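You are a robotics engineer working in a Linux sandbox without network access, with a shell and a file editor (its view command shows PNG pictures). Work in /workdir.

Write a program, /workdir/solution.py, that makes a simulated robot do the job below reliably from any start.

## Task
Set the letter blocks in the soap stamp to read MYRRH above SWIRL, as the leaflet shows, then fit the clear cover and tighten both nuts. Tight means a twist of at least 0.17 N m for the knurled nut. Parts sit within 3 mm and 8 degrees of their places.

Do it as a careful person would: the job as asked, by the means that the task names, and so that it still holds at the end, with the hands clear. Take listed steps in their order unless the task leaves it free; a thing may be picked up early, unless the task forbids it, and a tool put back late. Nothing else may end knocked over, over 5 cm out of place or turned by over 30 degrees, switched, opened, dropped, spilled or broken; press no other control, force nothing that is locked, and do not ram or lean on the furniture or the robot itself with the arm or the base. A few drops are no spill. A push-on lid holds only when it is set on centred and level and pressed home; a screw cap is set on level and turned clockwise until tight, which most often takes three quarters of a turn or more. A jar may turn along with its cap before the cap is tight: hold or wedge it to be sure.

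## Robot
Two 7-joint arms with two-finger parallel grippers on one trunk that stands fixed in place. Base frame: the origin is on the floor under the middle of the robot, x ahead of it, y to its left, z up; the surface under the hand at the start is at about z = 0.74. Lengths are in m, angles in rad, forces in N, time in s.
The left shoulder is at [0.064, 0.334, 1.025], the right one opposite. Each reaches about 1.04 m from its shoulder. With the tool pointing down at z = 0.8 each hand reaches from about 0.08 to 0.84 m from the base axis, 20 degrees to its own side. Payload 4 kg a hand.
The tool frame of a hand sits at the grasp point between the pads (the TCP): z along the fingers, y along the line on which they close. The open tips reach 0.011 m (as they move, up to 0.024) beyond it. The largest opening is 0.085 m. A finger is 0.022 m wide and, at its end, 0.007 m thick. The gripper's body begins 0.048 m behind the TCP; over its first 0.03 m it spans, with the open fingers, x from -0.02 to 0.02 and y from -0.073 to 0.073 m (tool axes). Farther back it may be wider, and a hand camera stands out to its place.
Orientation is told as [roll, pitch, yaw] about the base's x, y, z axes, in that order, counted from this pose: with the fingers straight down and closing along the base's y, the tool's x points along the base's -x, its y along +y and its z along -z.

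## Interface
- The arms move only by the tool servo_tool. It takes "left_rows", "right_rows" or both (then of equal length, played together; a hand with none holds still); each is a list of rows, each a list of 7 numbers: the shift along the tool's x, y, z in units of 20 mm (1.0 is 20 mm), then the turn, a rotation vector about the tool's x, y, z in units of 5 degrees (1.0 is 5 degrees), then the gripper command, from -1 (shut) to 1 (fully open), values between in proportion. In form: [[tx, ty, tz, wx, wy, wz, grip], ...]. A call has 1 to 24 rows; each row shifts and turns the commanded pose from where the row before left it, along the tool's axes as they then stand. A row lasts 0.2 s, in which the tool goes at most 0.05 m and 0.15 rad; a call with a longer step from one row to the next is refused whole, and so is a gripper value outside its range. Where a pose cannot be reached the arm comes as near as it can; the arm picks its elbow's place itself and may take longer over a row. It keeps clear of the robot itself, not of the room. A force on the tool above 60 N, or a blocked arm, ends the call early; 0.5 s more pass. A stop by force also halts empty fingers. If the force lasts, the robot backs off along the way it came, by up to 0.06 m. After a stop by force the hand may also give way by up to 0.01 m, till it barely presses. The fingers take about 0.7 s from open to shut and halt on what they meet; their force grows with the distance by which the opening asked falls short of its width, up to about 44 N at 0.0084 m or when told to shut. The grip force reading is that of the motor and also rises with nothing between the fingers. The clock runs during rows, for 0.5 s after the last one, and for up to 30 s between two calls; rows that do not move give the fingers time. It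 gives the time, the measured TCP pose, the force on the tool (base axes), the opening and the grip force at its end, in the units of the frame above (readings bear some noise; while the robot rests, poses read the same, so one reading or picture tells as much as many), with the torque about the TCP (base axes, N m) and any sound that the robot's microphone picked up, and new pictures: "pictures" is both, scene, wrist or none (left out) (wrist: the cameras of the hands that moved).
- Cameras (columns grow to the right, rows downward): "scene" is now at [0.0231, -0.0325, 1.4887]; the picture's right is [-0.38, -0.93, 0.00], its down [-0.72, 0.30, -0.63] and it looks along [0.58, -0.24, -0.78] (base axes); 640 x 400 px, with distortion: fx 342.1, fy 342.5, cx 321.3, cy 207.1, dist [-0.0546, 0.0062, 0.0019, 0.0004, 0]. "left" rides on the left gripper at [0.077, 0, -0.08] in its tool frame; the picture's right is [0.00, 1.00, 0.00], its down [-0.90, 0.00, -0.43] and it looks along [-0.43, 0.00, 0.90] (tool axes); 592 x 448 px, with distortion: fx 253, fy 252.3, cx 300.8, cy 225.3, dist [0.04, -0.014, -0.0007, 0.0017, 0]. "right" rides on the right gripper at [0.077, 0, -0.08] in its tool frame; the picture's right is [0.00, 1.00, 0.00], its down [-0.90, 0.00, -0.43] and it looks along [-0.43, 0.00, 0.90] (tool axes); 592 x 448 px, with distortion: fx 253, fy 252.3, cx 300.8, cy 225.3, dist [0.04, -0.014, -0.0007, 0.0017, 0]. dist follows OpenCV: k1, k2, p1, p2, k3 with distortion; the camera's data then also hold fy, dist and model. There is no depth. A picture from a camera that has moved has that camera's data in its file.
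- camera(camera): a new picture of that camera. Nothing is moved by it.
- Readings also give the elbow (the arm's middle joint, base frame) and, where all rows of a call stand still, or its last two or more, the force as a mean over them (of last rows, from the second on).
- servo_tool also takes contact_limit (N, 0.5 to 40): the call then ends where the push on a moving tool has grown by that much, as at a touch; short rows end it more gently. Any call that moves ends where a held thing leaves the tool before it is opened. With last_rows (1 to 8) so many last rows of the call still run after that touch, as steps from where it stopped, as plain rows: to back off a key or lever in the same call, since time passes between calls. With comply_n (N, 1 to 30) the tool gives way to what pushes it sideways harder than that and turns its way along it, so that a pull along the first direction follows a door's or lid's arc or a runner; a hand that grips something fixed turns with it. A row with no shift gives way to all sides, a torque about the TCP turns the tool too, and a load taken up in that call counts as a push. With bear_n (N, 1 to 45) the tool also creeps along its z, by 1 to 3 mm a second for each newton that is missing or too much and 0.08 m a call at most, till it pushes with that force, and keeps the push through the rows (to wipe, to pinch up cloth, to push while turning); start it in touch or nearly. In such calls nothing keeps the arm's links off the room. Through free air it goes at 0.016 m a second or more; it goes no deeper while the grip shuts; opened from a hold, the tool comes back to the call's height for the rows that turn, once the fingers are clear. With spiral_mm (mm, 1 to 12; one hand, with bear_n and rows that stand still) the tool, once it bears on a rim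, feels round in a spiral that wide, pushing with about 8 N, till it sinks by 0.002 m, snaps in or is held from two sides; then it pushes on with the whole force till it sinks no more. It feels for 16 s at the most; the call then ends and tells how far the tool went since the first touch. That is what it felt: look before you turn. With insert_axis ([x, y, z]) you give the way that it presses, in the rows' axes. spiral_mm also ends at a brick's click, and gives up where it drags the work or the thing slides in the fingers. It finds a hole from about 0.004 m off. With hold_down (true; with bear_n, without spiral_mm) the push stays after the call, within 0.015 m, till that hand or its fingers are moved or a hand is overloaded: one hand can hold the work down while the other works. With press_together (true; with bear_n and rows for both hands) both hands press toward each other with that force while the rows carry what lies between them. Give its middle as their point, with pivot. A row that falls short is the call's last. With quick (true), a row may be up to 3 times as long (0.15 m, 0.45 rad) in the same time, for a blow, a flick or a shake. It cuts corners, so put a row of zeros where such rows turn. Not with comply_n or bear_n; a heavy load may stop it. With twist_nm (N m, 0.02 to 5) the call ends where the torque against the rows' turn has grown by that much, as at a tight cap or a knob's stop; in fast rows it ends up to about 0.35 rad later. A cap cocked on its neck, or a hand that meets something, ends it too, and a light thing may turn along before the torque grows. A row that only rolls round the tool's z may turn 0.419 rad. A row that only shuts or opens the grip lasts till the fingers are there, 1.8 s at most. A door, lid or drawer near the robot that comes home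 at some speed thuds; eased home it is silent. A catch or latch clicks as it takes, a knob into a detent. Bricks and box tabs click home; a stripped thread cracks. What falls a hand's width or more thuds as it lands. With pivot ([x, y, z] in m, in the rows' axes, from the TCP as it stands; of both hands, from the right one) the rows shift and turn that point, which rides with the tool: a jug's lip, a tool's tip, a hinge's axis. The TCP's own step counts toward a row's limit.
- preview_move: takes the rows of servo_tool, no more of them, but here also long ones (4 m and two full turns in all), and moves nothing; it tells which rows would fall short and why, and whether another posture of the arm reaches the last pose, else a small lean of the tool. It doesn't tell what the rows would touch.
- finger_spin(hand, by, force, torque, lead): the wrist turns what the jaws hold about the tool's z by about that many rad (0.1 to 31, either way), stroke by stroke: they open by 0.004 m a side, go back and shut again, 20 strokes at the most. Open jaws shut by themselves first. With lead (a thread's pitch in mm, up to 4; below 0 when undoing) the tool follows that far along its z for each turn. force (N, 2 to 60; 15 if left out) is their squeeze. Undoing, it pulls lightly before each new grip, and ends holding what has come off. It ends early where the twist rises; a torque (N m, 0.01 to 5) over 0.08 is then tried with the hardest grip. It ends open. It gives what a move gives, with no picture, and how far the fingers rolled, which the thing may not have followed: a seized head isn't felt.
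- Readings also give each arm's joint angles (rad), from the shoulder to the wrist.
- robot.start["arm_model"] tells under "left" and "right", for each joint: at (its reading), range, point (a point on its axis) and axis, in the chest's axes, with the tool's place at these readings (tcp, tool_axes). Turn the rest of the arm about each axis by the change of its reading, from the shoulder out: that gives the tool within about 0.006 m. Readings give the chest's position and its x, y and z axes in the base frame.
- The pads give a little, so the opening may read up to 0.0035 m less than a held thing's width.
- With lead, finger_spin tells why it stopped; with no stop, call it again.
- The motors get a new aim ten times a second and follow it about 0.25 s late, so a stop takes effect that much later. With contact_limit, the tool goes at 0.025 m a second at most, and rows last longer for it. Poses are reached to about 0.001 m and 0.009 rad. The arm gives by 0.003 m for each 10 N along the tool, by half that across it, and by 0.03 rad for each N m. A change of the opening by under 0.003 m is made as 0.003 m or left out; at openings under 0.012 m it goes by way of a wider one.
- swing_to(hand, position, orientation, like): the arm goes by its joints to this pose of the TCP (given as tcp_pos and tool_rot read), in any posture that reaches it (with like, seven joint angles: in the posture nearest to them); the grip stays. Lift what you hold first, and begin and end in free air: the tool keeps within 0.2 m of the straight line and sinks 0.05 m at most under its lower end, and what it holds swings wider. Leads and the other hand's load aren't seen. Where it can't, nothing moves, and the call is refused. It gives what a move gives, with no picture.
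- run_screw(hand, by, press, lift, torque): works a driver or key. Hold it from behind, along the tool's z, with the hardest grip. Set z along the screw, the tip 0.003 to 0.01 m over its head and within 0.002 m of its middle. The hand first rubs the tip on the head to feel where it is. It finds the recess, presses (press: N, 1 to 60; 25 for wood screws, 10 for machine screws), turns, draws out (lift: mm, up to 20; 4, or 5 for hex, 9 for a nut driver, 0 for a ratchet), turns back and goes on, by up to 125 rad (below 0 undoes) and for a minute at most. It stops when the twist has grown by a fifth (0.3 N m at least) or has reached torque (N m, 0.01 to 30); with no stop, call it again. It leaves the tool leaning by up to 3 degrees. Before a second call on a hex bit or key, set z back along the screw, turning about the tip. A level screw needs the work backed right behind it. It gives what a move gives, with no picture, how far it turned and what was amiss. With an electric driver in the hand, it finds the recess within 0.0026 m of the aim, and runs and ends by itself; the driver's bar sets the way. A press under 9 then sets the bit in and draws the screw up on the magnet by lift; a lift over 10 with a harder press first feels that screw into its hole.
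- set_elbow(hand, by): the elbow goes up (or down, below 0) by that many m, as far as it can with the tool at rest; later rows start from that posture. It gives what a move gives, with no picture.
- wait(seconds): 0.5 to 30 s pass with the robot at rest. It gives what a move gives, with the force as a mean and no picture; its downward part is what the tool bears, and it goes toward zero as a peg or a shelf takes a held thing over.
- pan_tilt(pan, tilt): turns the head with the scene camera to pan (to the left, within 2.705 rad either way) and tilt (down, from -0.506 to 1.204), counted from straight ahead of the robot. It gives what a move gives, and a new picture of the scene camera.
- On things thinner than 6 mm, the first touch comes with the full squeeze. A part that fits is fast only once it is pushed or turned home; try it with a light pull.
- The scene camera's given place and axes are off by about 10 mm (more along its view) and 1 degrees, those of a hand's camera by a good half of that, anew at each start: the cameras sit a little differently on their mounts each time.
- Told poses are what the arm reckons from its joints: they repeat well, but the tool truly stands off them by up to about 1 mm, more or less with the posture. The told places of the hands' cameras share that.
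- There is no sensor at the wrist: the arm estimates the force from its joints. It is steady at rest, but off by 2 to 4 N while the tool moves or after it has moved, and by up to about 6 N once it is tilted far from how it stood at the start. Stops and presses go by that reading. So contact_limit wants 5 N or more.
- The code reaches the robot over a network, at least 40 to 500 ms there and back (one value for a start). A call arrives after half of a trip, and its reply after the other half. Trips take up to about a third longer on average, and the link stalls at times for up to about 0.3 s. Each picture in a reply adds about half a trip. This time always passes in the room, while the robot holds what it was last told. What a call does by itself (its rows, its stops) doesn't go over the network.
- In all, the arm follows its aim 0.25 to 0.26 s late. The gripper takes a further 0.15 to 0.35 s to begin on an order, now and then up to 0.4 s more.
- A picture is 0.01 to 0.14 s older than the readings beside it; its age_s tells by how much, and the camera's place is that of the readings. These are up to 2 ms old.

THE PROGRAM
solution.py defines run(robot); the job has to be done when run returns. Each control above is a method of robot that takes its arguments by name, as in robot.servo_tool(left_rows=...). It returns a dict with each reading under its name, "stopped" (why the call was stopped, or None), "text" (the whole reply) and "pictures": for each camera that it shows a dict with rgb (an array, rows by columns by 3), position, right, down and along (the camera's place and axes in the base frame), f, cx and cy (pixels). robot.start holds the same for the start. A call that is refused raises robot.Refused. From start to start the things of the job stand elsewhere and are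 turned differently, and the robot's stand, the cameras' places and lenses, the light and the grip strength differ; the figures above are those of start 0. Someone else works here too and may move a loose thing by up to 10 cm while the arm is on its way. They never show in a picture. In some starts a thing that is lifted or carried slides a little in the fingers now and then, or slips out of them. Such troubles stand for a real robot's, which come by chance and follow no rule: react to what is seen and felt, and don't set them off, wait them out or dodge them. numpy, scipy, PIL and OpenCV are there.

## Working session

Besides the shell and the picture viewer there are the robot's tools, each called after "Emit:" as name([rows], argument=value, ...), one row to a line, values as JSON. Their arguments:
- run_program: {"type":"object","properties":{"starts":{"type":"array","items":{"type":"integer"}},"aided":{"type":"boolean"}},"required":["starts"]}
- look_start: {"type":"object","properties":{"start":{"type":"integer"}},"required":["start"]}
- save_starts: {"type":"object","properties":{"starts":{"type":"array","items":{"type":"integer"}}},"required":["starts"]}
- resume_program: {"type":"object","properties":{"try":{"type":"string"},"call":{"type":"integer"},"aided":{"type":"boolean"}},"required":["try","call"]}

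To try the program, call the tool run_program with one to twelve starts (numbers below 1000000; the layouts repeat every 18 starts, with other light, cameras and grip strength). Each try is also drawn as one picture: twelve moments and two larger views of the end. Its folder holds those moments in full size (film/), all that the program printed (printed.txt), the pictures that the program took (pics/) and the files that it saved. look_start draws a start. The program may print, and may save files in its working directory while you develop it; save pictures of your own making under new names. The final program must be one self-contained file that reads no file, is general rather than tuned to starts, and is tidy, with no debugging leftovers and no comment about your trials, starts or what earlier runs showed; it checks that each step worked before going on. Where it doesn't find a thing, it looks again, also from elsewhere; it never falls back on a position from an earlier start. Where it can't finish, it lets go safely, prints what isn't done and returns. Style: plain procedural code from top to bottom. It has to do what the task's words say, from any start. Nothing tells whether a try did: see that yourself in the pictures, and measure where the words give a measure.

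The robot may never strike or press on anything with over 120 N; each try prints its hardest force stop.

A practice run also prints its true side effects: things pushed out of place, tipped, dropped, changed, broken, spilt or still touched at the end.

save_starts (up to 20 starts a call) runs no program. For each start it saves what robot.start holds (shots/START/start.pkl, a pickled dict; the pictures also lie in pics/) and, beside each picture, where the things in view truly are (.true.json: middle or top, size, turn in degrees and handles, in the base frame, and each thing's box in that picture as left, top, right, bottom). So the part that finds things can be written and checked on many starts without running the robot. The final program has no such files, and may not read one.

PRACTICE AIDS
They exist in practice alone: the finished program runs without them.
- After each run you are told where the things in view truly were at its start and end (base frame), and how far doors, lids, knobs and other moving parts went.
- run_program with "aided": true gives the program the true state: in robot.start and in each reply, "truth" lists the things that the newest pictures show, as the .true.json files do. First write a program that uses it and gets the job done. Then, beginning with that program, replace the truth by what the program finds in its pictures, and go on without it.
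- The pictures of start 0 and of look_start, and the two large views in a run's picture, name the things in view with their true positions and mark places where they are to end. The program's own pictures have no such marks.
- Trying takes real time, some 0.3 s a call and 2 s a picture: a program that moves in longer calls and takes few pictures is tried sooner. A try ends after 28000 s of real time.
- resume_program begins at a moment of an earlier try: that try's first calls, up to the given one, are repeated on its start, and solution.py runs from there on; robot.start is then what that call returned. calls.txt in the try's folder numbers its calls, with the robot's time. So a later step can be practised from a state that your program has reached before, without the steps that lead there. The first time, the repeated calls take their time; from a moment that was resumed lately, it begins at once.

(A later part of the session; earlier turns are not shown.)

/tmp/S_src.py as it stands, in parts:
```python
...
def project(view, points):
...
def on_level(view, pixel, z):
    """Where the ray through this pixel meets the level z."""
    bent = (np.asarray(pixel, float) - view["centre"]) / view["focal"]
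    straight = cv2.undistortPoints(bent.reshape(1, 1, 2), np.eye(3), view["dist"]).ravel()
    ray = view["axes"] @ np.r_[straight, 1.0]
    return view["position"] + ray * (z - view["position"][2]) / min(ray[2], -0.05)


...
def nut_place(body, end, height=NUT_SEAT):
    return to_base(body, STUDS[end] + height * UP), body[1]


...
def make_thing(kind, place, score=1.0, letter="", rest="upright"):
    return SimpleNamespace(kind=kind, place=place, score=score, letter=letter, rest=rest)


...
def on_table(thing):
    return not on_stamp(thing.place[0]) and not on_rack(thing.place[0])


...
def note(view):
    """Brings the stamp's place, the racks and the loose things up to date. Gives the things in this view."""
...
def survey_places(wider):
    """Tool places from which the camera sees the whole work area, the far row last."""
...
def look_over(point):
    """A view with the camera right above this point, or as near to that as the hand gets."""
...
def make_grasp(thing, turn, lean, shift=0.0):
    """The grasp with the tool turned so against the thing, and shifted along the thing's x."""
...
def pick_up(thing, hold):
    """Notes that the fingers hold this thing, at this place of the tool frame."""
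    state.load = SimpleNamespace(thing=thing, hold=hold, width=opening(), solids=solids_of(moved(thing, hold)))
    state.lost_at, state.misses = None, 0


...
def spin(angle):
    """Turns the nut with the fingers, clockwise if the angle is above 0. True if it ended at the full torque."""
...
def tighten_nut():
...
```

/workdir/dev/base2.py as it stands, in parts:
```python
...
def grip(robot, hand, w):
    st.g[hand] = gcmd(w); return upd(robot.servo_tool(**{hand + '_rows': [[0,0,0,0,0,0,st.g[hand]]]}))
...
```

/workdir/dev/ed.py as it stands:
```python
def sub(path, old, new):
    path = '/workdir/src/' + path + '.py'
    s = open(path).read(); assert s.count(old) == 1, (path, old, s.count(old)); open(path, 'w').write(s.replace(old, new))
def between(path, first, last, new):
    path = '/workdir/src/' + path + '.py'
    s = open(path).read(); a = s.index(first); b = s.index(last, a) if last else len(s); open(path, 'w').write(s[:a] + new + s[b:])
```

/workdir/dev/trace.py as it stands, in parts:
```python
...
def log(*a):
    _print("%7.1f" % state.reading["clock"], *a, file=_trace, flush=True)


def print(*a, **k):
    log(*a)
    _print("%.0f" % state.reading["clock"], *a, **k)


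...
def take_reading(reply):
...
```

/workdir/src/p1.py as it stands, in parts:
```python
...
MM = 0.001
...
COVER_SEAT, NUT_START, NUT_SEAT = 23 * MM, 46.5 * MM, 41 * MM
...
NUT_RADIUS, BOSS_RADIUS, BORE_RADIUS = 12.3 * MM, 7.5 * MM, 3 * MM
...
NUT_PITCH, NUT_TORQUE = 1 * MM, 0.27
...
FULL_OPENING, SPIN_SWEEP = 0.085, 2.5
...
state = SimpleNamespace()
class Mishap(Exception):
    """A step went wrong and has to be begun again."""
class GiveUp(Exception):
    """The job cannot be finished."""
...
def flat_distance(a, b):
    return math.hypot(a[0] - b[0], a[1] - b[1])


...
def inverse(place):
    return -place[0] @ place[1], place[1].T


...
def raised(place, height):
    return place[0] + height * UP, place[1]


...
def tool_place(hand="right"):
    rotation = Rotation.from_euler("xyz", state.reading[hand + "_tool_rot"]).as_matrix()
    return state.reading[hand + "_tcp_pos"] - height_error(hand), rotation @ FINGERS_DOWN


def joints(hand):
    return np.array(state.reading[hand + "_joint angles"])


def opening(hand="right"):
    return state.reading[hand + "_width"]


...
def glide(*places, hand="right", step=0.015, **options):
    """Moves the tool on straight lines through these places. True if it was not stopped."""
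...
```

```bash
cd /workdir && cat src/p4.py src/p5.py
```

```text
# ---------------------------------------------------------------- finding blocks, nuts and the cover

def make_thing(kind, place, score=1.0, letter="", rest="upright"):
    return SimpleNamespace(kind=kind, place=place, score=score, letter=letter, rest=rest)


def moved(thing, place):
    return SimpleNamespace(**{**vars(thing), "place": place})


@functools.lru_cache(maxsize=None)
def face_drawing(letters, blur):
    """A block's top with the mean of these letters over the red bar, blurred by tenths of a millimetre."""
    face = np.ones((161, 131, 3), np.float32)
    for letter in letters:
        ink = np.zeros(face.shape[:2], np.uint8)
        stroke = np.array(STROKES[letter]) * [10, -10] + [65, 80]
        cv2.polylines(ink, [np.round(stroke).astype(np.int32)], False, 1, 15)
        face -= 0.72 * ink[..., None] / len(letters)
    face[139:156, 13:118] = [0.67, 0.25, 0.23]
    return cv2.GaussianBlur(face, (0, 0), blur, borderType=cv2.BORDER_REPLICATE)[::5, ::5].copy()


def match_face(view, guess, letters, reach, turns):
    blur = round(0.9 * np.linalg.norm(guess[0] - view["position"]) / view["focal"][0] / (0.1 * MM))
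    return best_match(view, view["rgb"], lambda _: face_drawing(letters, blur), guess, reach,
                      np.radians(turns), 0.5 * MM)


def read_block(view, guess):
    """The upright block near this place, or None."""
    score, place = match_face(view, guess, "".join(STROKES), 2.5 * MM, range(-12, 13, 6))
    if score < 0.45:
        return None
    letter = max(STROKES, key=lambda letter: match_face(view, place, letter, 1.5 * MM, (-4, 0, 4))[0])
    score, place = match_face(view, place, letter, 1.5 * MM, range(-8, 9, 2))
    return make_thing("block", place, score, letter) if score > 0.82 else None


def small_spots(view, image, level, least, most_area):
    """The small spots where the image stands out by more than least: middle and heading of each."""
    image = cv2.morphologyEx(smooth(image, 0.8), cv2.MORPH_TOPHAT, np.ones((17, 17), np.uint8))
    mask = image > np.maximum(least, 0.55 * cv2.dilate(image, np.ones((5, 5), np.uint8)))
    _, labels, stats, middles = cv2.connectedComponentsWithStats((mask & (hidden_mask(view) == 0)).astype(np.uint8))
    spots = []
    for label in range(1, len(stats)):
        point = on_level(view, middles[label], level)
        pixel_size = (point - view["position"]) @ view["axes"][:, 2] / view["focal"][0]
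        if stats[label, 4] >= 5 and stats[label, 4] * pixel_size ** 2 < most_area and in_range(view, point):
            along = np.linalg.eigh(np.cov(np.nonzero(labels == label)[::-1]))[1][:, 1]
            spots.append((point, heading(on_level(view, middles[label] + along, level) - point)))
    return spots


def in_range(view, point):
    """Whether the camera is near enough and steep enough over this point to tell what stands there."""
    height = view["position"][2] - point[2]
    return flat_distance(point, view["position"]) < min(1.15 * height, 0.22) and not behind_leaflet(view, point)


def find_upright_blocks(view):
    red, green, _ = cv2.split(view["rgb"])
    redness = (red - green).clip(0) / cv2.dilate(smooth(green, 1), np.ones((7, 7), np.uint8)).clip(0.5)
    blocks = []
    for bar, yaw in small_spots(view, redness, TABLE + BLOCK_HEIGHT, 0.09, 70 * MM ** 2):
        for axes in (about_z(yaw), about_z(yaw + math.pi)):
            blocks.append(read_block(view, (bar + BAR_OFFSET * axes[:, 1], axes)))
    return strongest([block for block in blocks if block])


def strongest(things):
    """Of things that claim the same spot, only the one that matches best."""
    kept = []
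    for thing in sorted(things, key=lambda thing: -thing.score):
        if all(flat_distance(thing.place[0], other.place[0]) > 12 * MM for other in kept):
            kept.append(thing)
    return kept


def nut_solids(place):
    return [to_base(place, drum(NUT_RADIUS, (0, -KNURL_HEIGHT))),
            to_base(place, drum(BOSS_RADIUS, (-KNURL_HEIGHT, -NUT_HEIGHT)))]


def match_nut(view, guess, reach):
    """The nut near this place, or None. It is told by its plain grey top with the black bore."""
    bore = smooth(np.linalg.norm(plane_grid(7 * MM, 7 * MM, 0.25 * MM), axis=2) > BORE_RADIUS, 3)
    score, place = best_match(view, view["rgb"].mean(2), lambda _: bore, guess, reach, [0], 0.25 * MM)
    ring, middle = (rectify(view, view["rgb"], to_base(place, [drum(radius, (0,))]))[0] for radius in (9 * MM, MM))
    plain = np.ptp(ring.mean(0)) < 0.15 * ring.mean() and ring.mean(1).std() < 0.24 * ring.mean()
    if score < 0.87 or not plain or middle.mean() > 0.6 * ring.mean():
        return None
    return make_thing("nut", place, score)


def find_nuts(view):
    darkness = -np.log(view["rgb"].mean(2) + 0.15)
    nuts = [match_nut(view, (bore, np.eye(3)), 3 * MM)
            for bore, _ in small_spots(view, darkness, TABLE + NUT_HEIGHT, 0.35, 80 * MM ** 2)]
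    return strongest([nut for nut in nuts if nut])


def cover_solids(place):
    """The handle with its rounded edges, and the plate."""
    half, round_off = np.array([HANDLE_LENGTH, HANDLE_WIDTH, HANDLE_HEIGHT]) / 2, 2 * MM
    handle = np.vstack([box(*np.outer(half - round_off * (1 - axis), [-1, 1])) for axis in np.eye(3)])
    plate = box((-COVER_LENGTH / 2, COVER_LENGTH / 2), (-COVER_WIDTH / 2, COVER_WIDTH / 2), (0, -COVER_THICKNESS))
    return [to_base(place, handle + half * UP), to_base(place, plate)]


def fit_plate(view, guess):
    """Refines the cover's place on the faint outline of its plate; None if that does not show."""
    tint, hidden = smooth(tealness(view), 0.8), hidden_mask(view, cover_solids(guess)[:1])
    points, directions = polygon_marks(rectangle(COVER_LENGTH, COVER_WIDTH), 3 * MM, 3 * MM)
    facing = ((to_local(guess, view["position"]) - points) * np.cross(directions, UP)).sum(1) > 0
    marks = points - COVER_THICKNESS * facing[:, None] * UP, directions
    cover = guess
    for reach in (10, 6, 3, 2):
        edges, visible = find_edges(view, tint, cover, marks, reach, hidden, 0.008)
        if len(edges[0]) < 30:
            return None
        x, y, yaw = solve(lambda v: np.r_[edge_errors(view, level_place(v[0], v[1], guess[0][2], v[2]), edges),
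                                          (v[:2] - guess[0][:2]) / MM],
                          np.r_[cover[0][:2], heading(cover[1][:, 0])])
        cover = level_place(x, y, guess[0][2], yaw)
    return cover if (np.abs(edge_errors(view, cover, edges)) < 1).sum() > 0.4 * visible else None


def match_handle(view, guess, reach, turns):
    """How well the cover's wooden handle shows near this place of the cover, and where."""
    for cell, reach, turns in ((1.5 * MM, reach, turns), (0.5 * MM, 3 * MM, range(-9, 10, 3))):
        score, guess = best_match(view, materials(view)["wood"], lambda place: silhouette(
            view, place, [(cover_solids(place)[0], 1)], 0.045, 0.036, cell), guess, reach, np.radians(turns), cell)
    return score, guess


def find_covers(view):
    covers = []
    for patch in patches(view, "wood", TABLE + COVER_THICKNESS + HANDLE_HEIGHT / 2, 3e-4, 2e-3):
        if in_range(view, patch[0]):
            score, place = match_handle(view, raised(patch, -HANDLE_HEIGHT / 2), 6 * MM, range(0, 180, 10))
            covers.append(make_thing("cover", score > 0.8 and fit_plate(view, place), score))
    return [cover for cover in covers if cover.place]


def solids_of(thing):
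    """Convex pieces that make up a thing. The place of a fallen part is level, in the middle of its head or knurl."""
    place = thing.place
    if thing.kind == "body":
        return ([body_slab(place, BODY_HEIGHT)] + body_solids(place)
                + (cover_solids(cover_place(place))[1:] if state.covered else []))
    if thing.rest in RESTS.get(thing.kind, ()):
        lean, turn = np.radians(RESTS[thing.kind][thing.rest])
        axes = place[1] @ about_y(lean) @ about_z(turn)
        place = place[0] + (HEAD_HEIGHT if thing.kind == "block" else KNURL_HEIGHT) / 2 * axes[:, 2], axes
    return {"nut": nut_solids, "cover": cover_solids}.get(thing.kind, block_solids)(place)


def corners_of(thing, tipping=np.eye(3)):
    """The corners of a thing in the axes of its own place, tipped so."""
    return np.vstack(solids_of(moved(thing, (np.zeros(3), tipping))))


def match_outline(view, thing, reach, turns):
    """The thing where, near its place, its outline best fits what looks like its material."""
    place = thing.place
    for cell, reach, turns in ((1.5 * MM, reach, turns), (0.5 * MM, 2 * MM, range(-12, 13, 3))):
        score, place = best_match(view, materials(view)[MATERIAL[thing.kind]], lambda place: silhouette(
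            view, place, [(solid, 1) for solid in solids_of(moved(thing, place))], 0.03, 0.024, cell),
            place, reach, np.radians(turns), cell)
    return make_thing(thing.kind, place, score, rest=thing.rest)


def find_fallen(view, kind, known):
    """The parts of a kind in sight that have fallen over on the table, apart from the known solids."""
    found = []
    for point, axes in patches(view, MATERIAL[kind], TABLE + 10 * MM, 1.5e-4, 1.3e-3, known):
        matches = []
        for rest in RESTS[kind] if in_sight(view, point) else ():
            guess = make_thing(kind, None, rest=rest)
            guess.place = np.r_[point[:2], TABLE - corners_of(guess)[:, 2].min()], axes
            matches.append(match_outline(view, guess, 9 * MM, range(0, 360, 15)))
        found += [match for match in strongest(matches)[:1] if match.score > 0.7]
    return found


def in_sight(view, point):
    """Whether a block or nut at this point of the table would show in this view."""
    foot = np.r_[point[:2], TABLE]
    return (in_range(view, foot + 1.3 * BLOCK_HEIGHT * UP) and flat_distance(foot, view["position"]) < 0.19
            and fully_seen(view, [foot + drum(17 * MM, (0, BLOCK_HEIGHT), 8)]))


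# ---------------------------------------------------------------- keeping track of the table

MAP_CELL = 2.5 * MM
MAP = plane_grid(0.36, 0.62, MAP_CELL) + [0.6, -0.3, RACK_TOP]


def stamp():
    return make_thing("body", state.body)


def on_stamp(point):
    return (np.abs(to_local(state.body, point)[:2]) < [BODY_LENGTH / 2, BODY_WIDTH / 2]).all()


def map_cells(points):
    """The column and the row of the map for each point."""
    return np.round((np.asarray(points) - MAP[0, 0])[..., :2] * [1, -1] / MAP_CELL).astype(np.int32)


def note_racks(view):
    """Adds the wood in this view to the map, and outlines the racks: the wood that is wide enough for one."""
    in_view = (in_picture(view, project(view, MAP)) & (rectify(view, hidden_mask(view), MAP) == 0)
               & (np.linalg.norm(MAP - view["position"], axis=2) < 1.5 * (view["position"][2] - RACK_TOP)))
    state.wood[in_view] = rectify(view, materials(view)["wood"], MAP)[in_view] > 0.5
    wide = cv2.morphologyEx(state.wood, cv2.MORPH_CLOSE, np.ones((7, 7), np.uint8))
    wide = cv2.dilate(cv2.erode(wide, np.ones((19, 19), np.uint8)), np.ones((17, 17), np.uint8))
    state.racks = np.zeros_like(wide)
    for contour in cv2.findContours(wide, cv2.RETR_EXTERNAL, cv2.CHAIN_APPROX_SIMPLE)[0]:
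        cv2.fillConvexPoly(state.racks, np.round(cv2.boxPoints(cv2.minAreaRect(contour))).astype(np.int32), 1)


def on_rack(point):
    return sample(state.racks, map_cells([point]))[0] > 0


def on_table(thing):
    return not on_stamp(thing.place[0]) and not on_rack(thing.place[0])


def known_solids():
    return [solid for thing in state.things + [stamp()] for solid in solids_of(thing)]


def parts_missing(kind):
    """How many of the parts of this kind that are still to be fitted are not known to stand upright on the table."""
    wanted = {"block": [letter for slot, letter in enumerate(TEXT) if slot not in state.filled],
              "cover": [""] * (not state.covered), "nut": [""] * (len(STUDS) - len(state.nutted))}[kind]
    known = [thing.letter for thing in state.things if thing.kind == kind and thing.rest == "upright"]
    return sum((Counter(wanted) - Counter(known)).values())


def note(view):
    """Brings the stamp's place, the racks and the loose things up to date. Gives the things in this view."""
    state.body = find_body([view]) or state.body
    if state.load:
        return []
    note_racks(view)
    found = find_upright_blocks(view) + find_nuts(view) + find_covers(view)
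    for thing in found:
        if thing.letter not in TEXT and not on_stamp(thing.place[0]):
            top = on_level(view, project(view, thing.place[0]), SPARE_TOP)
            thing.kind, thing.place = "spare", (top, thing.place[1])
    found = [thing for thing in found if thing.kind == "spare" or on_table(thing)]
    kept = [old for old in state.things if (old.rest == "upright" or not in_sight(view, old.place[0]))
            and all(flat_distance(old.place[0], new.place[0]) > 14 * MM for new in found)]
    state.things = found + [old for old in kept if old.kind == "spare" or on_table(old)]
    fallen = [thing for kind in ("block", "nut") if parts_missing(kind)
              for thing in find_fallen(view, kind, known_solids()) if on_table(thing)]
    state.things += fallen
    return found + fallen


def forget(thing):
    state.things = [other for other in state.things if other is not thing]


def height_map(but, rack_height):
    """The height of all that stands on the table, but for one thing; 0 where the table is bare."""
    things = [thing for thing in state.things if thing is not but] + ([] if but.kind == "body" else [stamp()])
    heights = np.zeros(MAP.shape[:2], np.float32)
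    for solid in sorted((solid for thing in things for solid in solids_of(thing)), key=lambda s: s[:, 2].max()):
        cv2.fillConvexPoly(heights, cv2.convexHull(map_cells(solid)), solid[:, 2].max())
    return np.maximum(heights, state.racks * np.float32(rack_height))


def obstacles(near, but):
    """Points on the tops of all that stands near this point, but for one thing."""
    heights = height_map(but, RACK_TOP)
    points = np.c_[MAP[heights > 0][:, :2], heights[heights > 0]]
    return points[np.linalg.norm(points[:, :2] - near[:2], axis=1) < 0.22]


def survey_places(wider):
    """Tool places from which the camera sees the whole work area, the far row last."""
    rows = [(0.44, 0.0, (-0.07, -0.32, -0.57)), (0.58, 0.0, (-0.59, -0.32, -0.05)), (0.72, 0.22, (-0.04, -0.32, -0.59))]
    if wider:
        rows = [(0.33, 0.0, (-0.1, -0.45)), (0.46, 0.0, (-0.72, -0.45, -0.2, 0.07)),
                (0.62, 0.15, (0.07, -0.2, -0.45, -0.72)), (0.76, 0.5, (-0.68, -0.45, -0.2, 0.03))]
    return [(np.array([x, y, 0.92]), tool_frame(math.pi, lean)) for x, lean, ys in rows for y in ys]


def look_over(point):
    """A view with the camera right above this point, or as near to that as the hand gets."""
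    toward = heading(shoulder("right") - point)
    for short, lean, turn in itertools.product((0.0, 0.07), (0.2, 0.45), (0.0, 0.8, -0.8)):
        rotation = tool_frame(toward + turn, lean)
        camera = np.r_[point[:2], TABLE + 0.21] + short * about_z(toward)[:, 0]
        if travel((camera - rotation @ CAMERA_MOUNT, rotation)):
            break
    return look()


def search(have_it, hint):
    """Looks at the spot hinted at, then over the whole table from two sets of places, until it is found."""
    note(look_over(hint))
    for wider in (False, True):
        for place in sorted(survey_places(wider), key=lambda place: flat_distance(place[0] + [0.05, 0, 0], hint)):
            if have_it():
                return True
            if travel(place):
                note(look())
    return have_it()


def find_stamp():
    before = state.body
    if not search(lambda: state.body is not before, before[0]):
        raise GiveUp("the stamp was not found again")


def refit_body(view):
    """Finds the stamp in this view, or else elsewhere. True if it is about where it was thought to be."""
    before = state.body
    body, share, edges = match_body(view, before, 8 * MM, range(-6, 7, 3))
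    log("refit", round(share, 2), len(edges[0]), np.round(apart(body, before), 4))
    if share < 0.45:
        find_stamp()
        return False
    state.body = body
    distance, angle = apart(body, before)
    return distance < 5 * MM and angle < 0.08


def views_of_body():
    """Views of the stamp from several sides."""
    toward, views = heading(shoulder("right") - state.body[0]), []
    for turn, lean in ((1.6, 0), (0, 0), (0, 0.45), (-1.6, 0), (1.3, 0.35), (-1.3, 0.35), (0.8, 0.2), (-0.8, 0.2)):
        if len(views) < 5 and travel(drawn_back((state.body[0], tool_frame(toward + turn, lean)), 0.09 + 0.05 * lean)):
            views.append(look())
    return views


def get_to_know_the_table():
    """Finds the leaflets and the stamp, calibrates the camera on the stamp, and notes all the loose things."""
    for wider in (False, True, False, True):
        views = [look() for place in survey_places(wider) if travel(place)]
        state.leaflets = state.leaflets or find_leaflets(views[-3:])
        state.body = find_body(views)
        if state.body and calibrate(views_of_body(), state.body):
            body, views = state.body, [aim_view(view, state.errors) for view in views]
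            state.leaflets = find_leaflets(views[-3:]) or state.leaflets
            for view in views:
                note(view)
            state.body = body
            return
    raise GiveUp("the stamp body was not found")
```

```bash
cd /workdir && cat dev/trace.py dev/res.py dev/mk.sh dev/ed.py; ls runs; ls runs/025_start0 | head -30; head -60 runs/025_start0/trace.txt
```

```text
# ---- development aids (not part of the final program)
import pickle as _pickle, zlib as _zlib, sys as _sys, time as _time
_trace = open("trace.txt", "w")
_print = print


def log(*a):
    _print("%7.1f" % state.reading["clock"], *a, file=_trace, flush=True)


def print(*a, **k):
    log(*a)
    _print("%.0f" % state.reading["clock"], *a, **k)


def _wrap(name, fmt):
    fn = globals()[name]

    def inner(*a, **k):
        try:
            log(">" + name, fmt(*a, **k))
        except Exception as e:
            log(">" + name, "?", e)
        return fn(*a, **k)
    globals()[name] = inner


def _th(t):
    return "%s %s %s %s %d s%.2f" % (t.kind, t.letter, t.rest, t.place[0].round(4), np.degrees(heading(t.place[1][:, 0])), t.score)


def _dump():
    d = {k: v for k, v in vars(state).items() if k != "robot"}
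    d["reading"] = {k: v for k, v in d["reading"].items() if k not in ("pictures", "truth")}
    open("state_%06.1f.pkl" % state.reading["clock"], "wb").write(_zlib.compress(_pickle.dumps(d)))
    return ""


_wrap("take", lambda t, g: _th(t) + " turn %.2f lean %.2f room %.3f" % (g.turn, g.lean, g.room))
_wrap("put_down", lambda *a, **k: state.load.thing.kind)
_wrap("search", lambda f, h: (_sys._getframe(2).f_code.co_name, h.round(3)))
_wrap("raise_up", _th)
_wrap("rescue", lambda k, t: (k, t, state.lost_at))
_wrap("unscrew", lambda t: "")
_wrap("move_stamp", lambda e: (e, _th(stamp())))
_wrap("set_block", lambda s: TEXT[s] + _dump())
_wrap("fit_cover", _dump)
_wrap("tighten_nut", _dump)
_take_reading = take_reading


def take_reading(reply):
    s = reply.get("stopped")
    if s and not any(w in s for w in ("as at a touch", "grew by", "changed by as much", "twist at the wrist rose", "it sank and bears")):
        log("STOPPED", s[:200], reply.get("right_tcp_pos"))
    if reply.get("sound"):
        log("SOUND", reply["sound"])
    return _take_reading(reply)


_know = get_to_know_the_table


def get_to_know_the_table():
    _know()
    log("errors", (state.errors * 1e3).round(1), _th(stamp()), [(f[0].round(3), round(h, 2)) for f, h in state.leaflets])
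    log("things", "".join(sorted(t.letter for t in state.things if t.kind == "block")), "".join(sorted(t.letter for t in state.things if t.kind == "spare")),
        [(t.kind, t.rest) for t in state.things if not t.letter])


_look = look
_looks = []


def look():
    view = _look()
    f = _sys._getframe(1)
    _looks.append(dict(who=f.f_code.co_name + "<" + f.f_back.f_code.co_name, clock=state.reading["clock"], tool=tool_place(), width=opening(), errors=state.errors,
                       told=view["told"], blinds=view["blinds"], things=list(state.things), leaflets=state.leaflets,
                       body=state.body, filled=list(state.filled), covered=state.covered, nutted=list(state.nutted), load=state.load))
    _pickle.dump(_looks, open("looks.pkl", "wb"))
    return view
"""res.py run clock [extra files]: builds solution.py to go on from a dumped state; prints the call number"""
import sys, glob, base64, subprocess
run, clock = sys.argv[1], float(sys.argv[2])
f = min(glob.glob(f'/workdir/runs/{run}/state_*.pkl'), key=lambda f: abs(float(f[-10:-4]) - clock)); clock = float(f[-10:-4])
call = [l.split()[0] for l in open(f'/workdir/runs/{run}/calls.txt') if l[0].isdigit() and float(l.split()[1]) <= clock + 0.06][-1]
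open('/tmp/resume.py', 'w').write('''

import base64 as _b64
def begin(robot):
    vars(state).update({"misses": 0, **_pickle.loads(_zlib.decompress(_b64.b64decode(%r)))})
    state.robot = robot
def get_to_know_the_table(): pass
_park = park
def park(hand):
    globals()["park"] = _park
''' % base64.b64encode(open(f, 'rb').read()).decode())
subprocess.run(['/workdir/dev/mk.sh', '/tmp/resume.py'] + sys.argv[3:]); print(run, clock, 'call', call)
#!/bin/bash
cd /workdir && cat src/p?.py dev/trace.py "$@" > solution.py && python3 -c "import solution"
def sub(path, old, new):
    path = '/workdir/src/' + path + '.py'
    s = open(path).read(); assert s.count(old) == 1, (path, old, s.count(old)); open(path, 'w').write(s.replace(old, new))
def between(path, first, last, new):
    path = '/workdir/src/' + path + '.py'
    s = open(path).read(); a = s.index(first); b = s.index(last, a) if last else len(s); open(path, 'w').write(s[:a] + new + s[b:])
002_start4
003_start0
004_start0
005_start0
006_start0
007_start0
008_start0
009_start0
010_start0
011_start0
012_start0
013_start0
014_start0
015_start0
016_start0
017_start0
018_start0
019_start10
019_start13
019_start2
019_start4
019_start5
020_start0
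021_start0
021_start13
021_start4
022_start0
024_start0
024_start1
025_start0
calls.txt
film
film.png
looks.pkl
pics
printed.txt
solution.py
state_0504.4.pkl
state_0915.5.pkl
state_1491.8.pkl
state_2077.9.pkl
state_2661.1.pkl
state_3254.9.pkl
state_3844.6.pkl
state_4434.1.pkl
trace.txt
  504.4 >tighten_nut 
  504.4 >move_stamp (0, 'body  upright [ 0.487  -0.2623  0.758 ] 159 s1.00')
  504.4 >take body  upright [ 0.487  -0.2623  0.758 ] 159 s1.00 turn 3.14 lean 0.00 room 0.029
  508.1 refit 0.77 98 [0.0004 0.0017]
  514.9 >put_down body
  519.4 carried 15 [ 0.2  0.3 -0.3] 0.003 z 0.782 0.782 [ 0.   0.1  0.   0.  -0.2 -0.1  0.2]
  532.2 >take nut  upright [ 0.4768 -0.3548  0.756 ] 0 s0.98 turn 3.67 lean 0.00 room 0.029
  554.2 carried 26 [-0.2 -0.1 -0.4] 0.004 z 0.835 0.835 [ 0.6  0.3  0.8  0.1 -0.7  0.1  0.7]
  554.2 refit 1.0 59 [0.0008 0.0032]
  567.6 left 0.0056 [1.2, 1.7, -1.2]
  567.6 refit 1.0 60 [0.0005 0.0086]
  569.6 above [-0.1 -0.2 -0.4]
  572.5 down [-0.3 -0.7  0.8] [0.9, -0.6, 1.4]
  632.5 spin 12.566 None [ 0.3839     -0.2775      0.81601544] -1.62 0.0376
  693.7 spin 12.566 None [ 0.3835     -0.2776      0.81421544] -1.693 0.0376
  754.4 spin 12.566 None [ 0.3834     -0.277       0.81171544] -1.707 0.0376
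  769.4 spin 0.192 the twist at the wrist rose to the torque asked for [ 0.3832     -0.2764      0.81181544] -2.068 0.0372
  781.6 spin 0.017 the twist at the wrist rose to the torque asked for [ 0.3826     -0.2761      0.81201544] -2.112 0.0372
  790.4 nut height True 38.3
  790.4 >unscrew 
  808.0 spin -0.035 the twist at the wrist rose to the torque asked for [ 0.3856     -0.2767      0.81401544] -1.628 0.0372
  820.4 spin -0.017 the twist at the wrist rose to the torque asked for [ 0.3854     -0.2768      0.81421544] -1.545 0.0372
  884.3 spin -14.835 None [ 0.3858     -0.2771      0.81711544] 2.409 0.0372
  884.3 Trying again to tighten nut 1: the nut did not come tight on the cover.
  905.4 >search ('find_stamp', array([ 0.384, -0.22 ,  0.758]))
  915.5 >tighten_nut 
  915.5 >search ('gather', array([ 0.386, -0.277,  0.817]))
  971.0 >move_stamp (0, 'body  upright [ 0.386 -0.22   0.758] 91 s1.00')
  971.0 >take nut  upright [ 0.3533 -0.2944  0.756 ] 0 s0.93 turn 4.71 lean 0.35 room 0.001
  983.1 >search ('gather', array([ 0.353, -0.294,  0.756]))
 1041.9 >take nut  upright [ 0.3526 -0.2949  0.756 ] 0 s0.94 turn 4.71 lean 0.35 room 0.001
 1053.7 >search ('gather', array([ 0.353, -0.295,  0.756]))
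 1111.9 >take nut  upright [ 0.3529 -0.2946  0.756 ] 0 s0.94 turn 4.71 lean 0.35 room 0.001
 1123.7 >search ('gather', array([ 0.353, -0.295,  0.756]))
 1181.9 >take nut  upright [ 0.353  -0.2947  0.756 ] 0 s0.94 turn 4.71 lean 0.35 room 0.001
 1193.6 >search ('gather', array([ 0.353, -0.295,  0.756]))
 1251.5 >take nut  upright [ 0.3528 -0.2945  0.756 ] 0 s0.94 turn 4.71 lean 0.35 room 0.001
 1263.2 >search ('gather', array([ 0.353, -0.294,  0.756]))
 1321.5 >take nut  upright [ 0.3529 -0.2945  0.756 ] 0 s0.94 turn 4.71 lean 0.35 room 0.001
 1333.2 >search ('gather', array([ 0.353, -0.295,  0.756]))
 1391.7 >take nut  upright [ 0.353  -0.2945  0.756 ] 0 s0.94 turn 4.71 lean 0.35 room 0.001
 1403.4 >search ('gather', array([ 0.353, -0.295,  0.756]))
 1461.1 >take nut  upright [ 0.3529 -0.2948  0.756 ] 0 s0.94 turn 4.71 lean 0.35 room 0.001
 1472.9 Trying again to tighten nut 1: the part could not be taken.
 1479.6 >search ('find_stamp', array([ 0.385, -0.219,  0.758]))
 1491.8 >tighten_nut 
 1491.8 >search ('gather', array([ 0.353, -0.295,  0.756]))
 1552.5 >move_stamp (0, 'body  upright [ 0.3858 -0.2201  0.758 ] 91 s1.00')
 1552.5 >take nut  upright [ 0.3529 -0.2947  0.756 ] 0 s0.93 turn 4.71 lean 0.35 room 0.001
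 1564.4 >search ('gather', array([ 0.353, -0.295,  0.756]))
 1622.9 >take nut  upright [ 0.3531 -0.2945  0.756 ] 0 s0.94 turn 4.71 lean 0.35 room 0.001
 1634.7 >search ('gather', array([ 0.353, -0.294,  0.756]))
 1694.0 >take nut  upright [ 0.3527 -0.2949  0.756 ] 0 s0.94 turn 4.71 lean 0.35 room 0.001
 1705.8 >search ('gather', array([ 0.353, -0.295,  0.756]))
 1765.0 >take nut  upright [ 0.3533 -0.2946  0.756 ] 0 s0.93 turn 4.71 lean 0.35 room 0.001
 1776.8 >search ('gather', array([ 0.353, -0.295,  0.756]))
 1836.0 >take nut  upright [ 0.3529 -0.2947  0.756 ] 0 s0.94 turn 4.71 lean 0.35 room 0.001
 1847.8 >search ('gather', array([ 0.353, -0.295,  0.756]))
 1906.8 >take nut  upright [ 0.3531 -0.2945  0.756 ] 0 s0.93 turn 4.71 lean 0.35 room 0.001
 1918.7 >search ('gather', array([ 0.353, -0.294,  0.756]))
```

```bash
cd /workdir && grep -n "" runs/025_start0/calls.txt | sed -n '225,262p' | cut -c1-420; cat runs/025_start0/printed.txt | head -20
```

```text
225:225 568.1 s camera
226:226 569.6 s servo_tool
227:227 572.5 s servo_tool
228:228 632.5 s finger_spin
229:229 633.7 s servo_tool
230:230 693.7 s finger_spin
231:231 694.9 s servo_tool
232:232 754.4 s finger_spin
233:233 755.6 s servo_tool
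234:234 769.4 s finger_spin
235:235 781.6 s finger_spin
236:236 783.6 s servo_tool
237:237 785.4 s servo_tool
238:238 789.0 s servo_tool
239:239 790.4 s servo_tool
240:240 792.1 s servo_tool
241:241 795.1 s servo_tool
242:242 808.0 s finger_spin
243:243 820.4 s finger_spin
244:244 884.3 s finger_spin
245:245 886.1 s servo_tool
246:246 888.5 s servo_tool
247:247 893.4 s swing_to
248:248 895.3 s servo_tool
249:249 896.9 s servo_tool
250:250 898.1 s servo_tool
251:251 902.4 s swing_to
252:252 905.4 s swing_to
253:253 905.8 s camera
254:254 908.5 s swing_to
255:255 908.9 s camera
256:256 915.5 s swing_to
257:257 915.9 s camera
258:258 922.8 s swing_to
259:259 923.3 s camera
260:260 930.0 s swing_to
261:261 930.4 s camera
262:262 934.5 s swing_to
884 Trying again to tighten nut 1: the nut did not come tight on the cover.
1473 Trying again to tighten nut 1: the part could not be taken.
2059 Trying again to tighten nut 1: the part could not be taken.
2642 Trying again to tighten nut 1: the part could not be taken.
3236 Trying again to tighten nut 1: the part could not be taken.
3825 Trying again to tighten nut 1: the part could not be taken.
4415 Trying again to tighten nut 1: the part could not be taken.
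5014 Trying again to tighten nut 1: the part could not be taken.
5014 Not done, as it could not tighten nut 1. Still to do: tighten nut 1, and the steps after it.
```

```bash
cd /workdir/dev && python3 - <<'EOF'
from ed import sub, between
between('p7', 'def spin(angle):', 'def tighten_nut():', '''def spin(angle, torque):
    """Turns the nut with the fingers, clockwise if the angle is above 0. True if it ended at this torque."""
    reply = take_reading(state.robot.finger_spin(hand="right", by=angle, force=15, torque=torque,
                                                 lead=math.copysign(NUT_PITCH / MM, angle)))
    state.aim["right"], state.grip["right"] = tool_place(), 2 * opening() / FULL_OPENING - 1
    log("spin", reply.get("fingers rolled"), reply["stopped"], tool_place()[0], joints("right")[6], opening())
    return "torque" in (reply["stopped"] or "")


def run_down(tool):
    """Spins the nut down, two turns at a time, from this place of the tool. True if it comes tight on the cover.

    A nut that is tight after a few turns has jammed on the thread.
    """
    for turns in range(2, 14, 2):
        if spin(4 * math.pi, NUT_TORQUE) and spin(1.0, NUT_TORQUE):
            return turns > 4
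        if opening() < 2 * NUT_RADIUS:
            break
        glide(raised(tool, -min(turns * NUT_PITCH, NUT_START - NUT_SEAT)))
    return False


def unscrew():
    """Takes a nut that has not gone on well off its stud again, unless it has fallen off by itself."""
    for _ in range(8):
        if opening() < 2 * NUT_RADIUS - 3.5 * MM:
            return
        if opening() < 2 * NUT_RADIUS + 3.5 * MM:
            state.grip["right"], nut = -1.0, make_thing("nut", (np.zeros(3), np.eye(3)))
            pick_up(nut, inverse(make_grasp(nut, 0.0, 0.0).tool))
            return
        spin(-4 * math.pi, 2 * NUT_TORQUE)
    raise GiveUp("a nut is stuck on its stud")


''')
between('p7', '    tight = run_down(tool)', '    state.nutted.append(end)', '''    if not run_down(tool):
        unscrew()
        raise Mishap("the nut did not come tight on the cover")
''')
sub('p5', '''    found = [thing for thing in found if thing.kind == "spare" or on_table(thing)]
''', '''    found = [thing for thing in found
             if (thing.kind == "spare" or on_table(thing)) and not behind_studs(view, thing.place[0])]
''')
sub('p5', '''def known_solids():''', '''def behind_studs(view, point):
    """Whether the ray to this point passes the top of a stud, so that what it shows may be a nut on that."""
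    crossing = on_level(view, project(view, point), state.body[0][2] + NUT_SEAT)
    return any(flat_distance(crossing, nut_place(state.body, end)[0]) < NUT_RADIUS for end in (0, 1))


def known_solids():''')
sub('p5', '''    note(look_over(hint))
    for wider in (False, True):
        for place in sorted(survey_places(wider), key=lambda place: flat_distance(place[0] + [0.05, 0, 0], hint)):
            if have_it():
                return True
''', '''    note(look_over(hint))
    for wider in (False, True):
        for place in sorted(survey_places(wider), key=lambda place: flat_distance(place[0] + [0.05, 0, 0], hint)):
            if have_it():
                return True
            state.looks_left -= 1
            if state.looks_left < 0:
                raise GiveUp("a part was not found, however often it was looked for")
''')
sub('p1', 'state.load, state.lost_at, state.misses = None, None, 0', 'state.load, state.lost_at, state.misses, state.looks_left = None, None, 0, 160')
EOF
sed -i 's/_wrap("unscrew", lambda t: "")/_wrap("unscrew", lambda: "")/' trace.py
sed -i 's/{"misses": 0, /{"misses": 0, "looks_left": 160, /' res.py
cd /workdir && python3 dev/res.py 024_start0 504.4
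```

```text
024_start0 504.4 call 198
```

Emit:
resume_program(try="024_start0", call=198)

```text
start 0: the program ran to its end; ended at 1130 s after 88 calls; force stops 0; side effects: none; picture: runs/026_start0/film.png
truly, at the start (base frame, m): stamp body middle [0.488, -0.262, 0.768], turned -21.0 degrees; letter m block middle [0.68, -0.194, 0.754], turned 168.0 degrees; letter y block middle [0.734, -0.374, 0.754], turned 18.0 degrees; letter r block middle [0.744, -0.455, 0.754], turned 25.0 degrees; letter r block middle [0.702, -0.648, 0.754], turned 122.0 degrees; letter h block middle [0.417, -0.171, 0.754], turned -96.0 degrees; letter s block middle [0.355, -0.43, 0.754], turned -54.0 degrees; letter w block middle [0.708, -0.564, 0.754], turned 44.0 degrees; letter i block middle [0.688, -0.151, 0.754], turned -100.0 degrees; letter r block middle [0.485, -0.545, 0.754], turned -85.0 degrees; letter l block middle [0.722, -0.199, 0.754], turned -143.0 degrees; stamp cover middle [0.618, -0.302, 0.755], turned -91.0 degrees; knurled nut middle [0.737, -0.125, 0.748], turned 18.0 degrees; knurled nut middle [0.476, -0.355, 0.748], turned -34.0 degrees; letter t block middle [0.56, -0.436, 0.759], turned -90.0 degrees; letter u block middle [0.56, -0.482, 0.759], turned -90.0 degrees
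truly, at the end (base frame, m): stamp body middle [0.383, -0.219, 0.768], turned 89.0 degrees; letter m block middle [0.402, -0.187, 0.76], turned -91.0 degrees; letter y block middle [0.401, -0.203, 0.76], turned -91.0 degrees; letter r block middle [0.4, -0.236, 0.76], turned -91.0 degrees; letter r block middle [0.364, -0.235, 0.76], turned -91.0 degrees; letter h block middle [0.4, -0.253, 0.76], turned -91.0 degrees; letter s block middle [0.366, -0.186, 0.76], turned -91.0 degrees; letter w block middle [0.365, -0.202, 0.76], turned -91.0 degrees; letter i block middle [0.365, -0.219, 0.76], turned -91.0 degrees; letter r block middle [0.401, -0.22, 0.76], turned -91.0 degrees; letter l block middle [0.364, -0.252, 0.76], turned -91.0 degrees; stamp cover middle [0.383, -0.219, 0.79], turned 89.0 degrees; knurled nut middle [0.382, -0.277, 0.791], turned 67.0 degrees; knurled nut middle [0.384, -0.161, 0.791], turned -48.0 degrees; letter t block middle [0.56, -0.436, 0.759], turned -90.0 degrees; letter u block middle [0.56, -0.482, 0.759], turned -90.0 degrees
1123 Done: the stamp reads MYRRH above SWIRL, the cover is on and both nuts are tight.
```

```bash
cd /workdir && cat runs/026_start0/trace.txt | cut -c1-200
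```

```text
  504.4 >tighten_nut 
  504.4 >move_stamp (0, 'body  upright [ 0.487  -0.2623  0.758 ] 159 s1.00')
  504.4 >take body  upright [ 0.487  -0.2623  0.758 ] 159 s1.00 turn 3.14 lean 0.00 room 0.029
  508.1 refit 0.79 102 [0.0003 0.0011]
  514.7 >put_down body
  519.2 carried 15 [ 0.4 -0.7 -0.7] 0.002 z 0.782 0.782 [ 0.   0.1  0.   0.  -0.2 -0.1  0.2]
  532.0 >take nut  upright [ 0.4768 -0.3548  0.756 ] 0 s0.98 turn 3.67 lean 0.00 room 0.029
  553.7 carried 26 [ 0.1 -0.2 -0.2] 0.004 z 0.836 0.836 [ 0.6  0.3  0.8  0.1 -0.7  0.1  0.7]
  553.7 refit 1.0 61 [0.0005 0.0032]
  567.1 left 0.0056 [1.7, 2.1, -2.5]
  567.1 refit 1.0 61 [0.0005 0.0077]
  569.1 above [-0.4  0.3 -0.4]
  571.5 down [ 0.1 -0.   6.1] [1.5, 0.5, 0.7]
  589.3 spiral [-1.6  1.4  0.7]
  649.1 spin 12.566 None [ 0.3807     -0.2779      0.81681544] -1.646 0.0376
  710.3 spin 12.566 None [ 0.3818     -0.2776      0.81391544] -1.705 0.0376
  772.4 spin 12.566 None [ 0.382      -0.2779      0.81171544] -1.695 0.0376
  787.5 spin 0.314 the twist at the wrist rose to the torque asked for [ 0.3836     -0.277       0.81281544] -2.187 0.0376
  799.5 spin 0.017 the twist at the wrist rose to the torque asked for [ 0.3817     -0.2766      0.81281544] -2.243 0.0369
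  812.2 >tighten_nut 
  812.2 >move_stamp (1, 'body  upright [ 0.3847 -0.2203  0.758 ] 90 s1.00')
  812.2 >take body  upright [ 0.3847 -0.2203  0.758 ] 90 s1.00 turn 0.00 lean 0.00 room 0.099
  817.1 refit 1.0 127 [0.0037 0.0629]
  823.8 >put_down body
  832.0 carried 29 [ 0.2  0.  -0.2] 0.004 z 0.782 0.782 [-0.6  0.2 -0.9  0.   0.9 -0.  -1. ]
  842.0 >take nut  upright [ 0.7373 -0.1256  0.756 ] 0 s0.98 turn 5.76 lean 0.00 room 0.016
  874.8 carried 56 [ 0.2  0.1 -0.3] 0.002 z 0.836 0.836 [ 0.7  0.6  1.2  0.1 -0.9  0.4  1. ]
  874.8 refit 1.0 62 [0.0008 0.0058]
  888.0 left 0.0281 [0.2, 1.5, -1.6]
  888.0 refit 1.0 62 [0.     0.0004]
  890.0 above [ 0.2 -0.2  0.1]
  893.0 down [ 0.3 -0.1  0.8] [0.9, 1.5, 1.2]
  955.7 spin 12.217 None [ 0.385      -0.2783      0.81661544] -1.377 0.0372
 1018.8 spin 12.566 None [ 0.3835     -0.2771      0.81311544] -1.67 0.0376
 1081.0 spin 12.566 None [ 0.3842     -0.2769      0.81191544] -1.686 0.0376
 1098.0 spin 0.925 the twist at the wrist rose to the torque asked for [ 0.3844     -0.2765      0.81061544] -1.642 0.0372
 1110.4 spin 0.035 the twist at the wrist rose to the torque asked for [ 0.3825     -0.2759      0.81041544] -1.749 0.0364
 1122.9 Done: the stamp reads MYRRH above SWIRL, the cover is on and both nuts are tight.
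```

View /workdir/runs/026_start0/film.png

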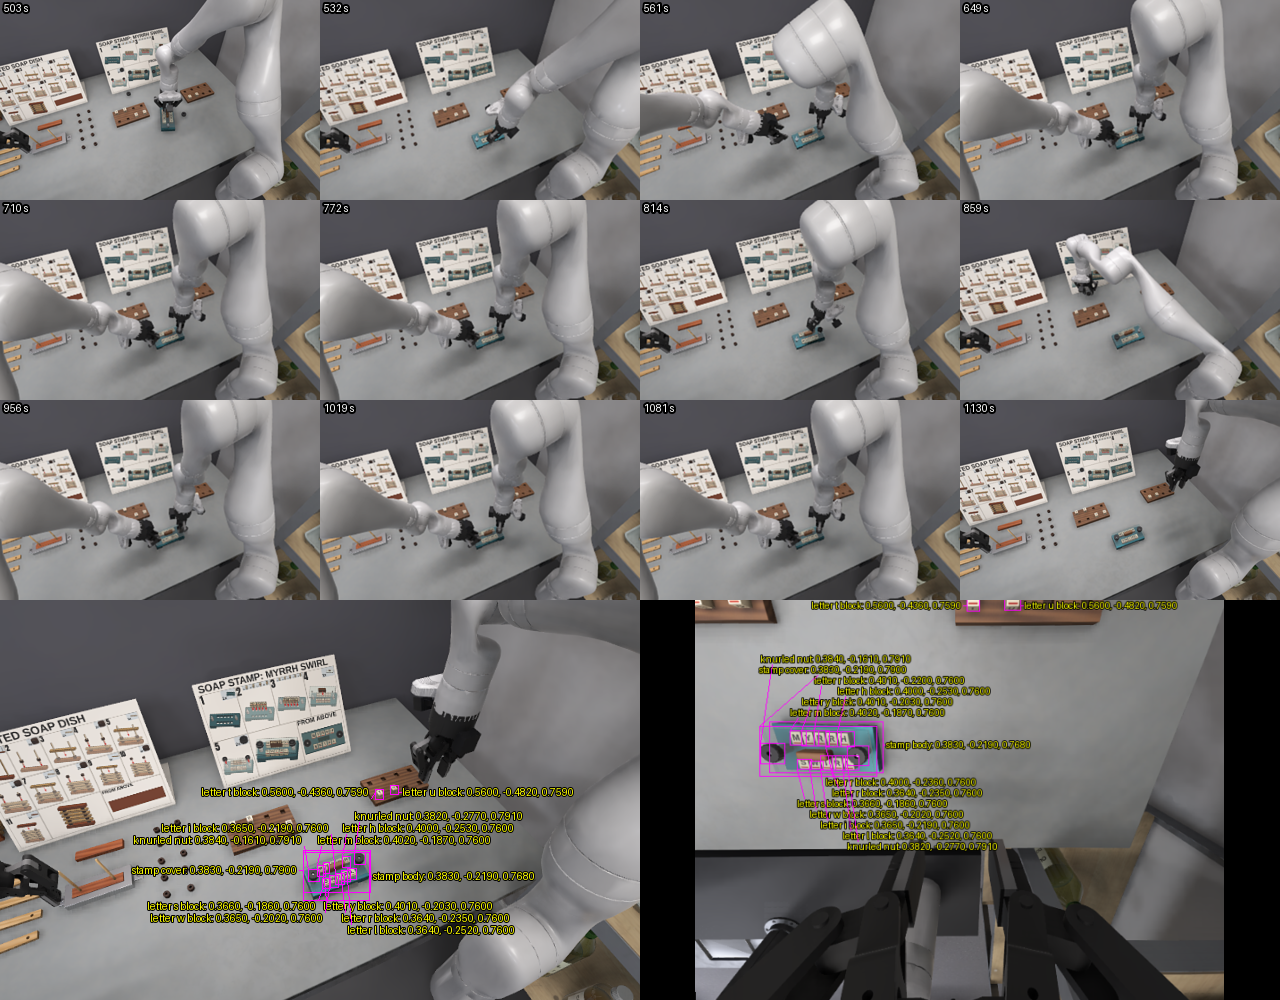

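```bash
cd /workdir && python3 - <<'EOF'
import cv2, glob
fs = sorted(glob.glob('runs/026_start0/film/*')); print(fs)
a = cv2.imread('start0/pics/000_scene.png'); b = cv2.imread('start0/pics/000_right.png')
a = cv2.resize(a[60:330,200:520], None, fx=2.5, fy=2.5, interpolation=cv2.INTER_CUBIC)
b = cv2.resize(b, None, fx=a.shape[0]/b.shape[0], fy=a.shape[0]/b.shape[0])
cv2.imwrite('/tmp/v.png', cv2.hconcat([a, b[:a.shape[0]]]))
EOF
dev/mk.sh
```

```text
['runs/026_start0/film/00_503s.png', 'runs/026_start0/film/01_532s.png', 'runs/026_start0/film/02_561s.png', 'runs/026_start0/film/03_649s.png', 'runs/026_start0/film/04_710s.png', 'runs/026_start0/film/05_772s.png', 'runs/026_start0/film/06_814s.png', 'runs/026_start0/film/07_859s.png', 'runs/026_start0/film/08_956s.png', 'runs/026_start0/film/09_1019s.png', 'runs/026_start0/film/10_1081s.png', 'runs/026_start0/film/11_1130s.png']
```

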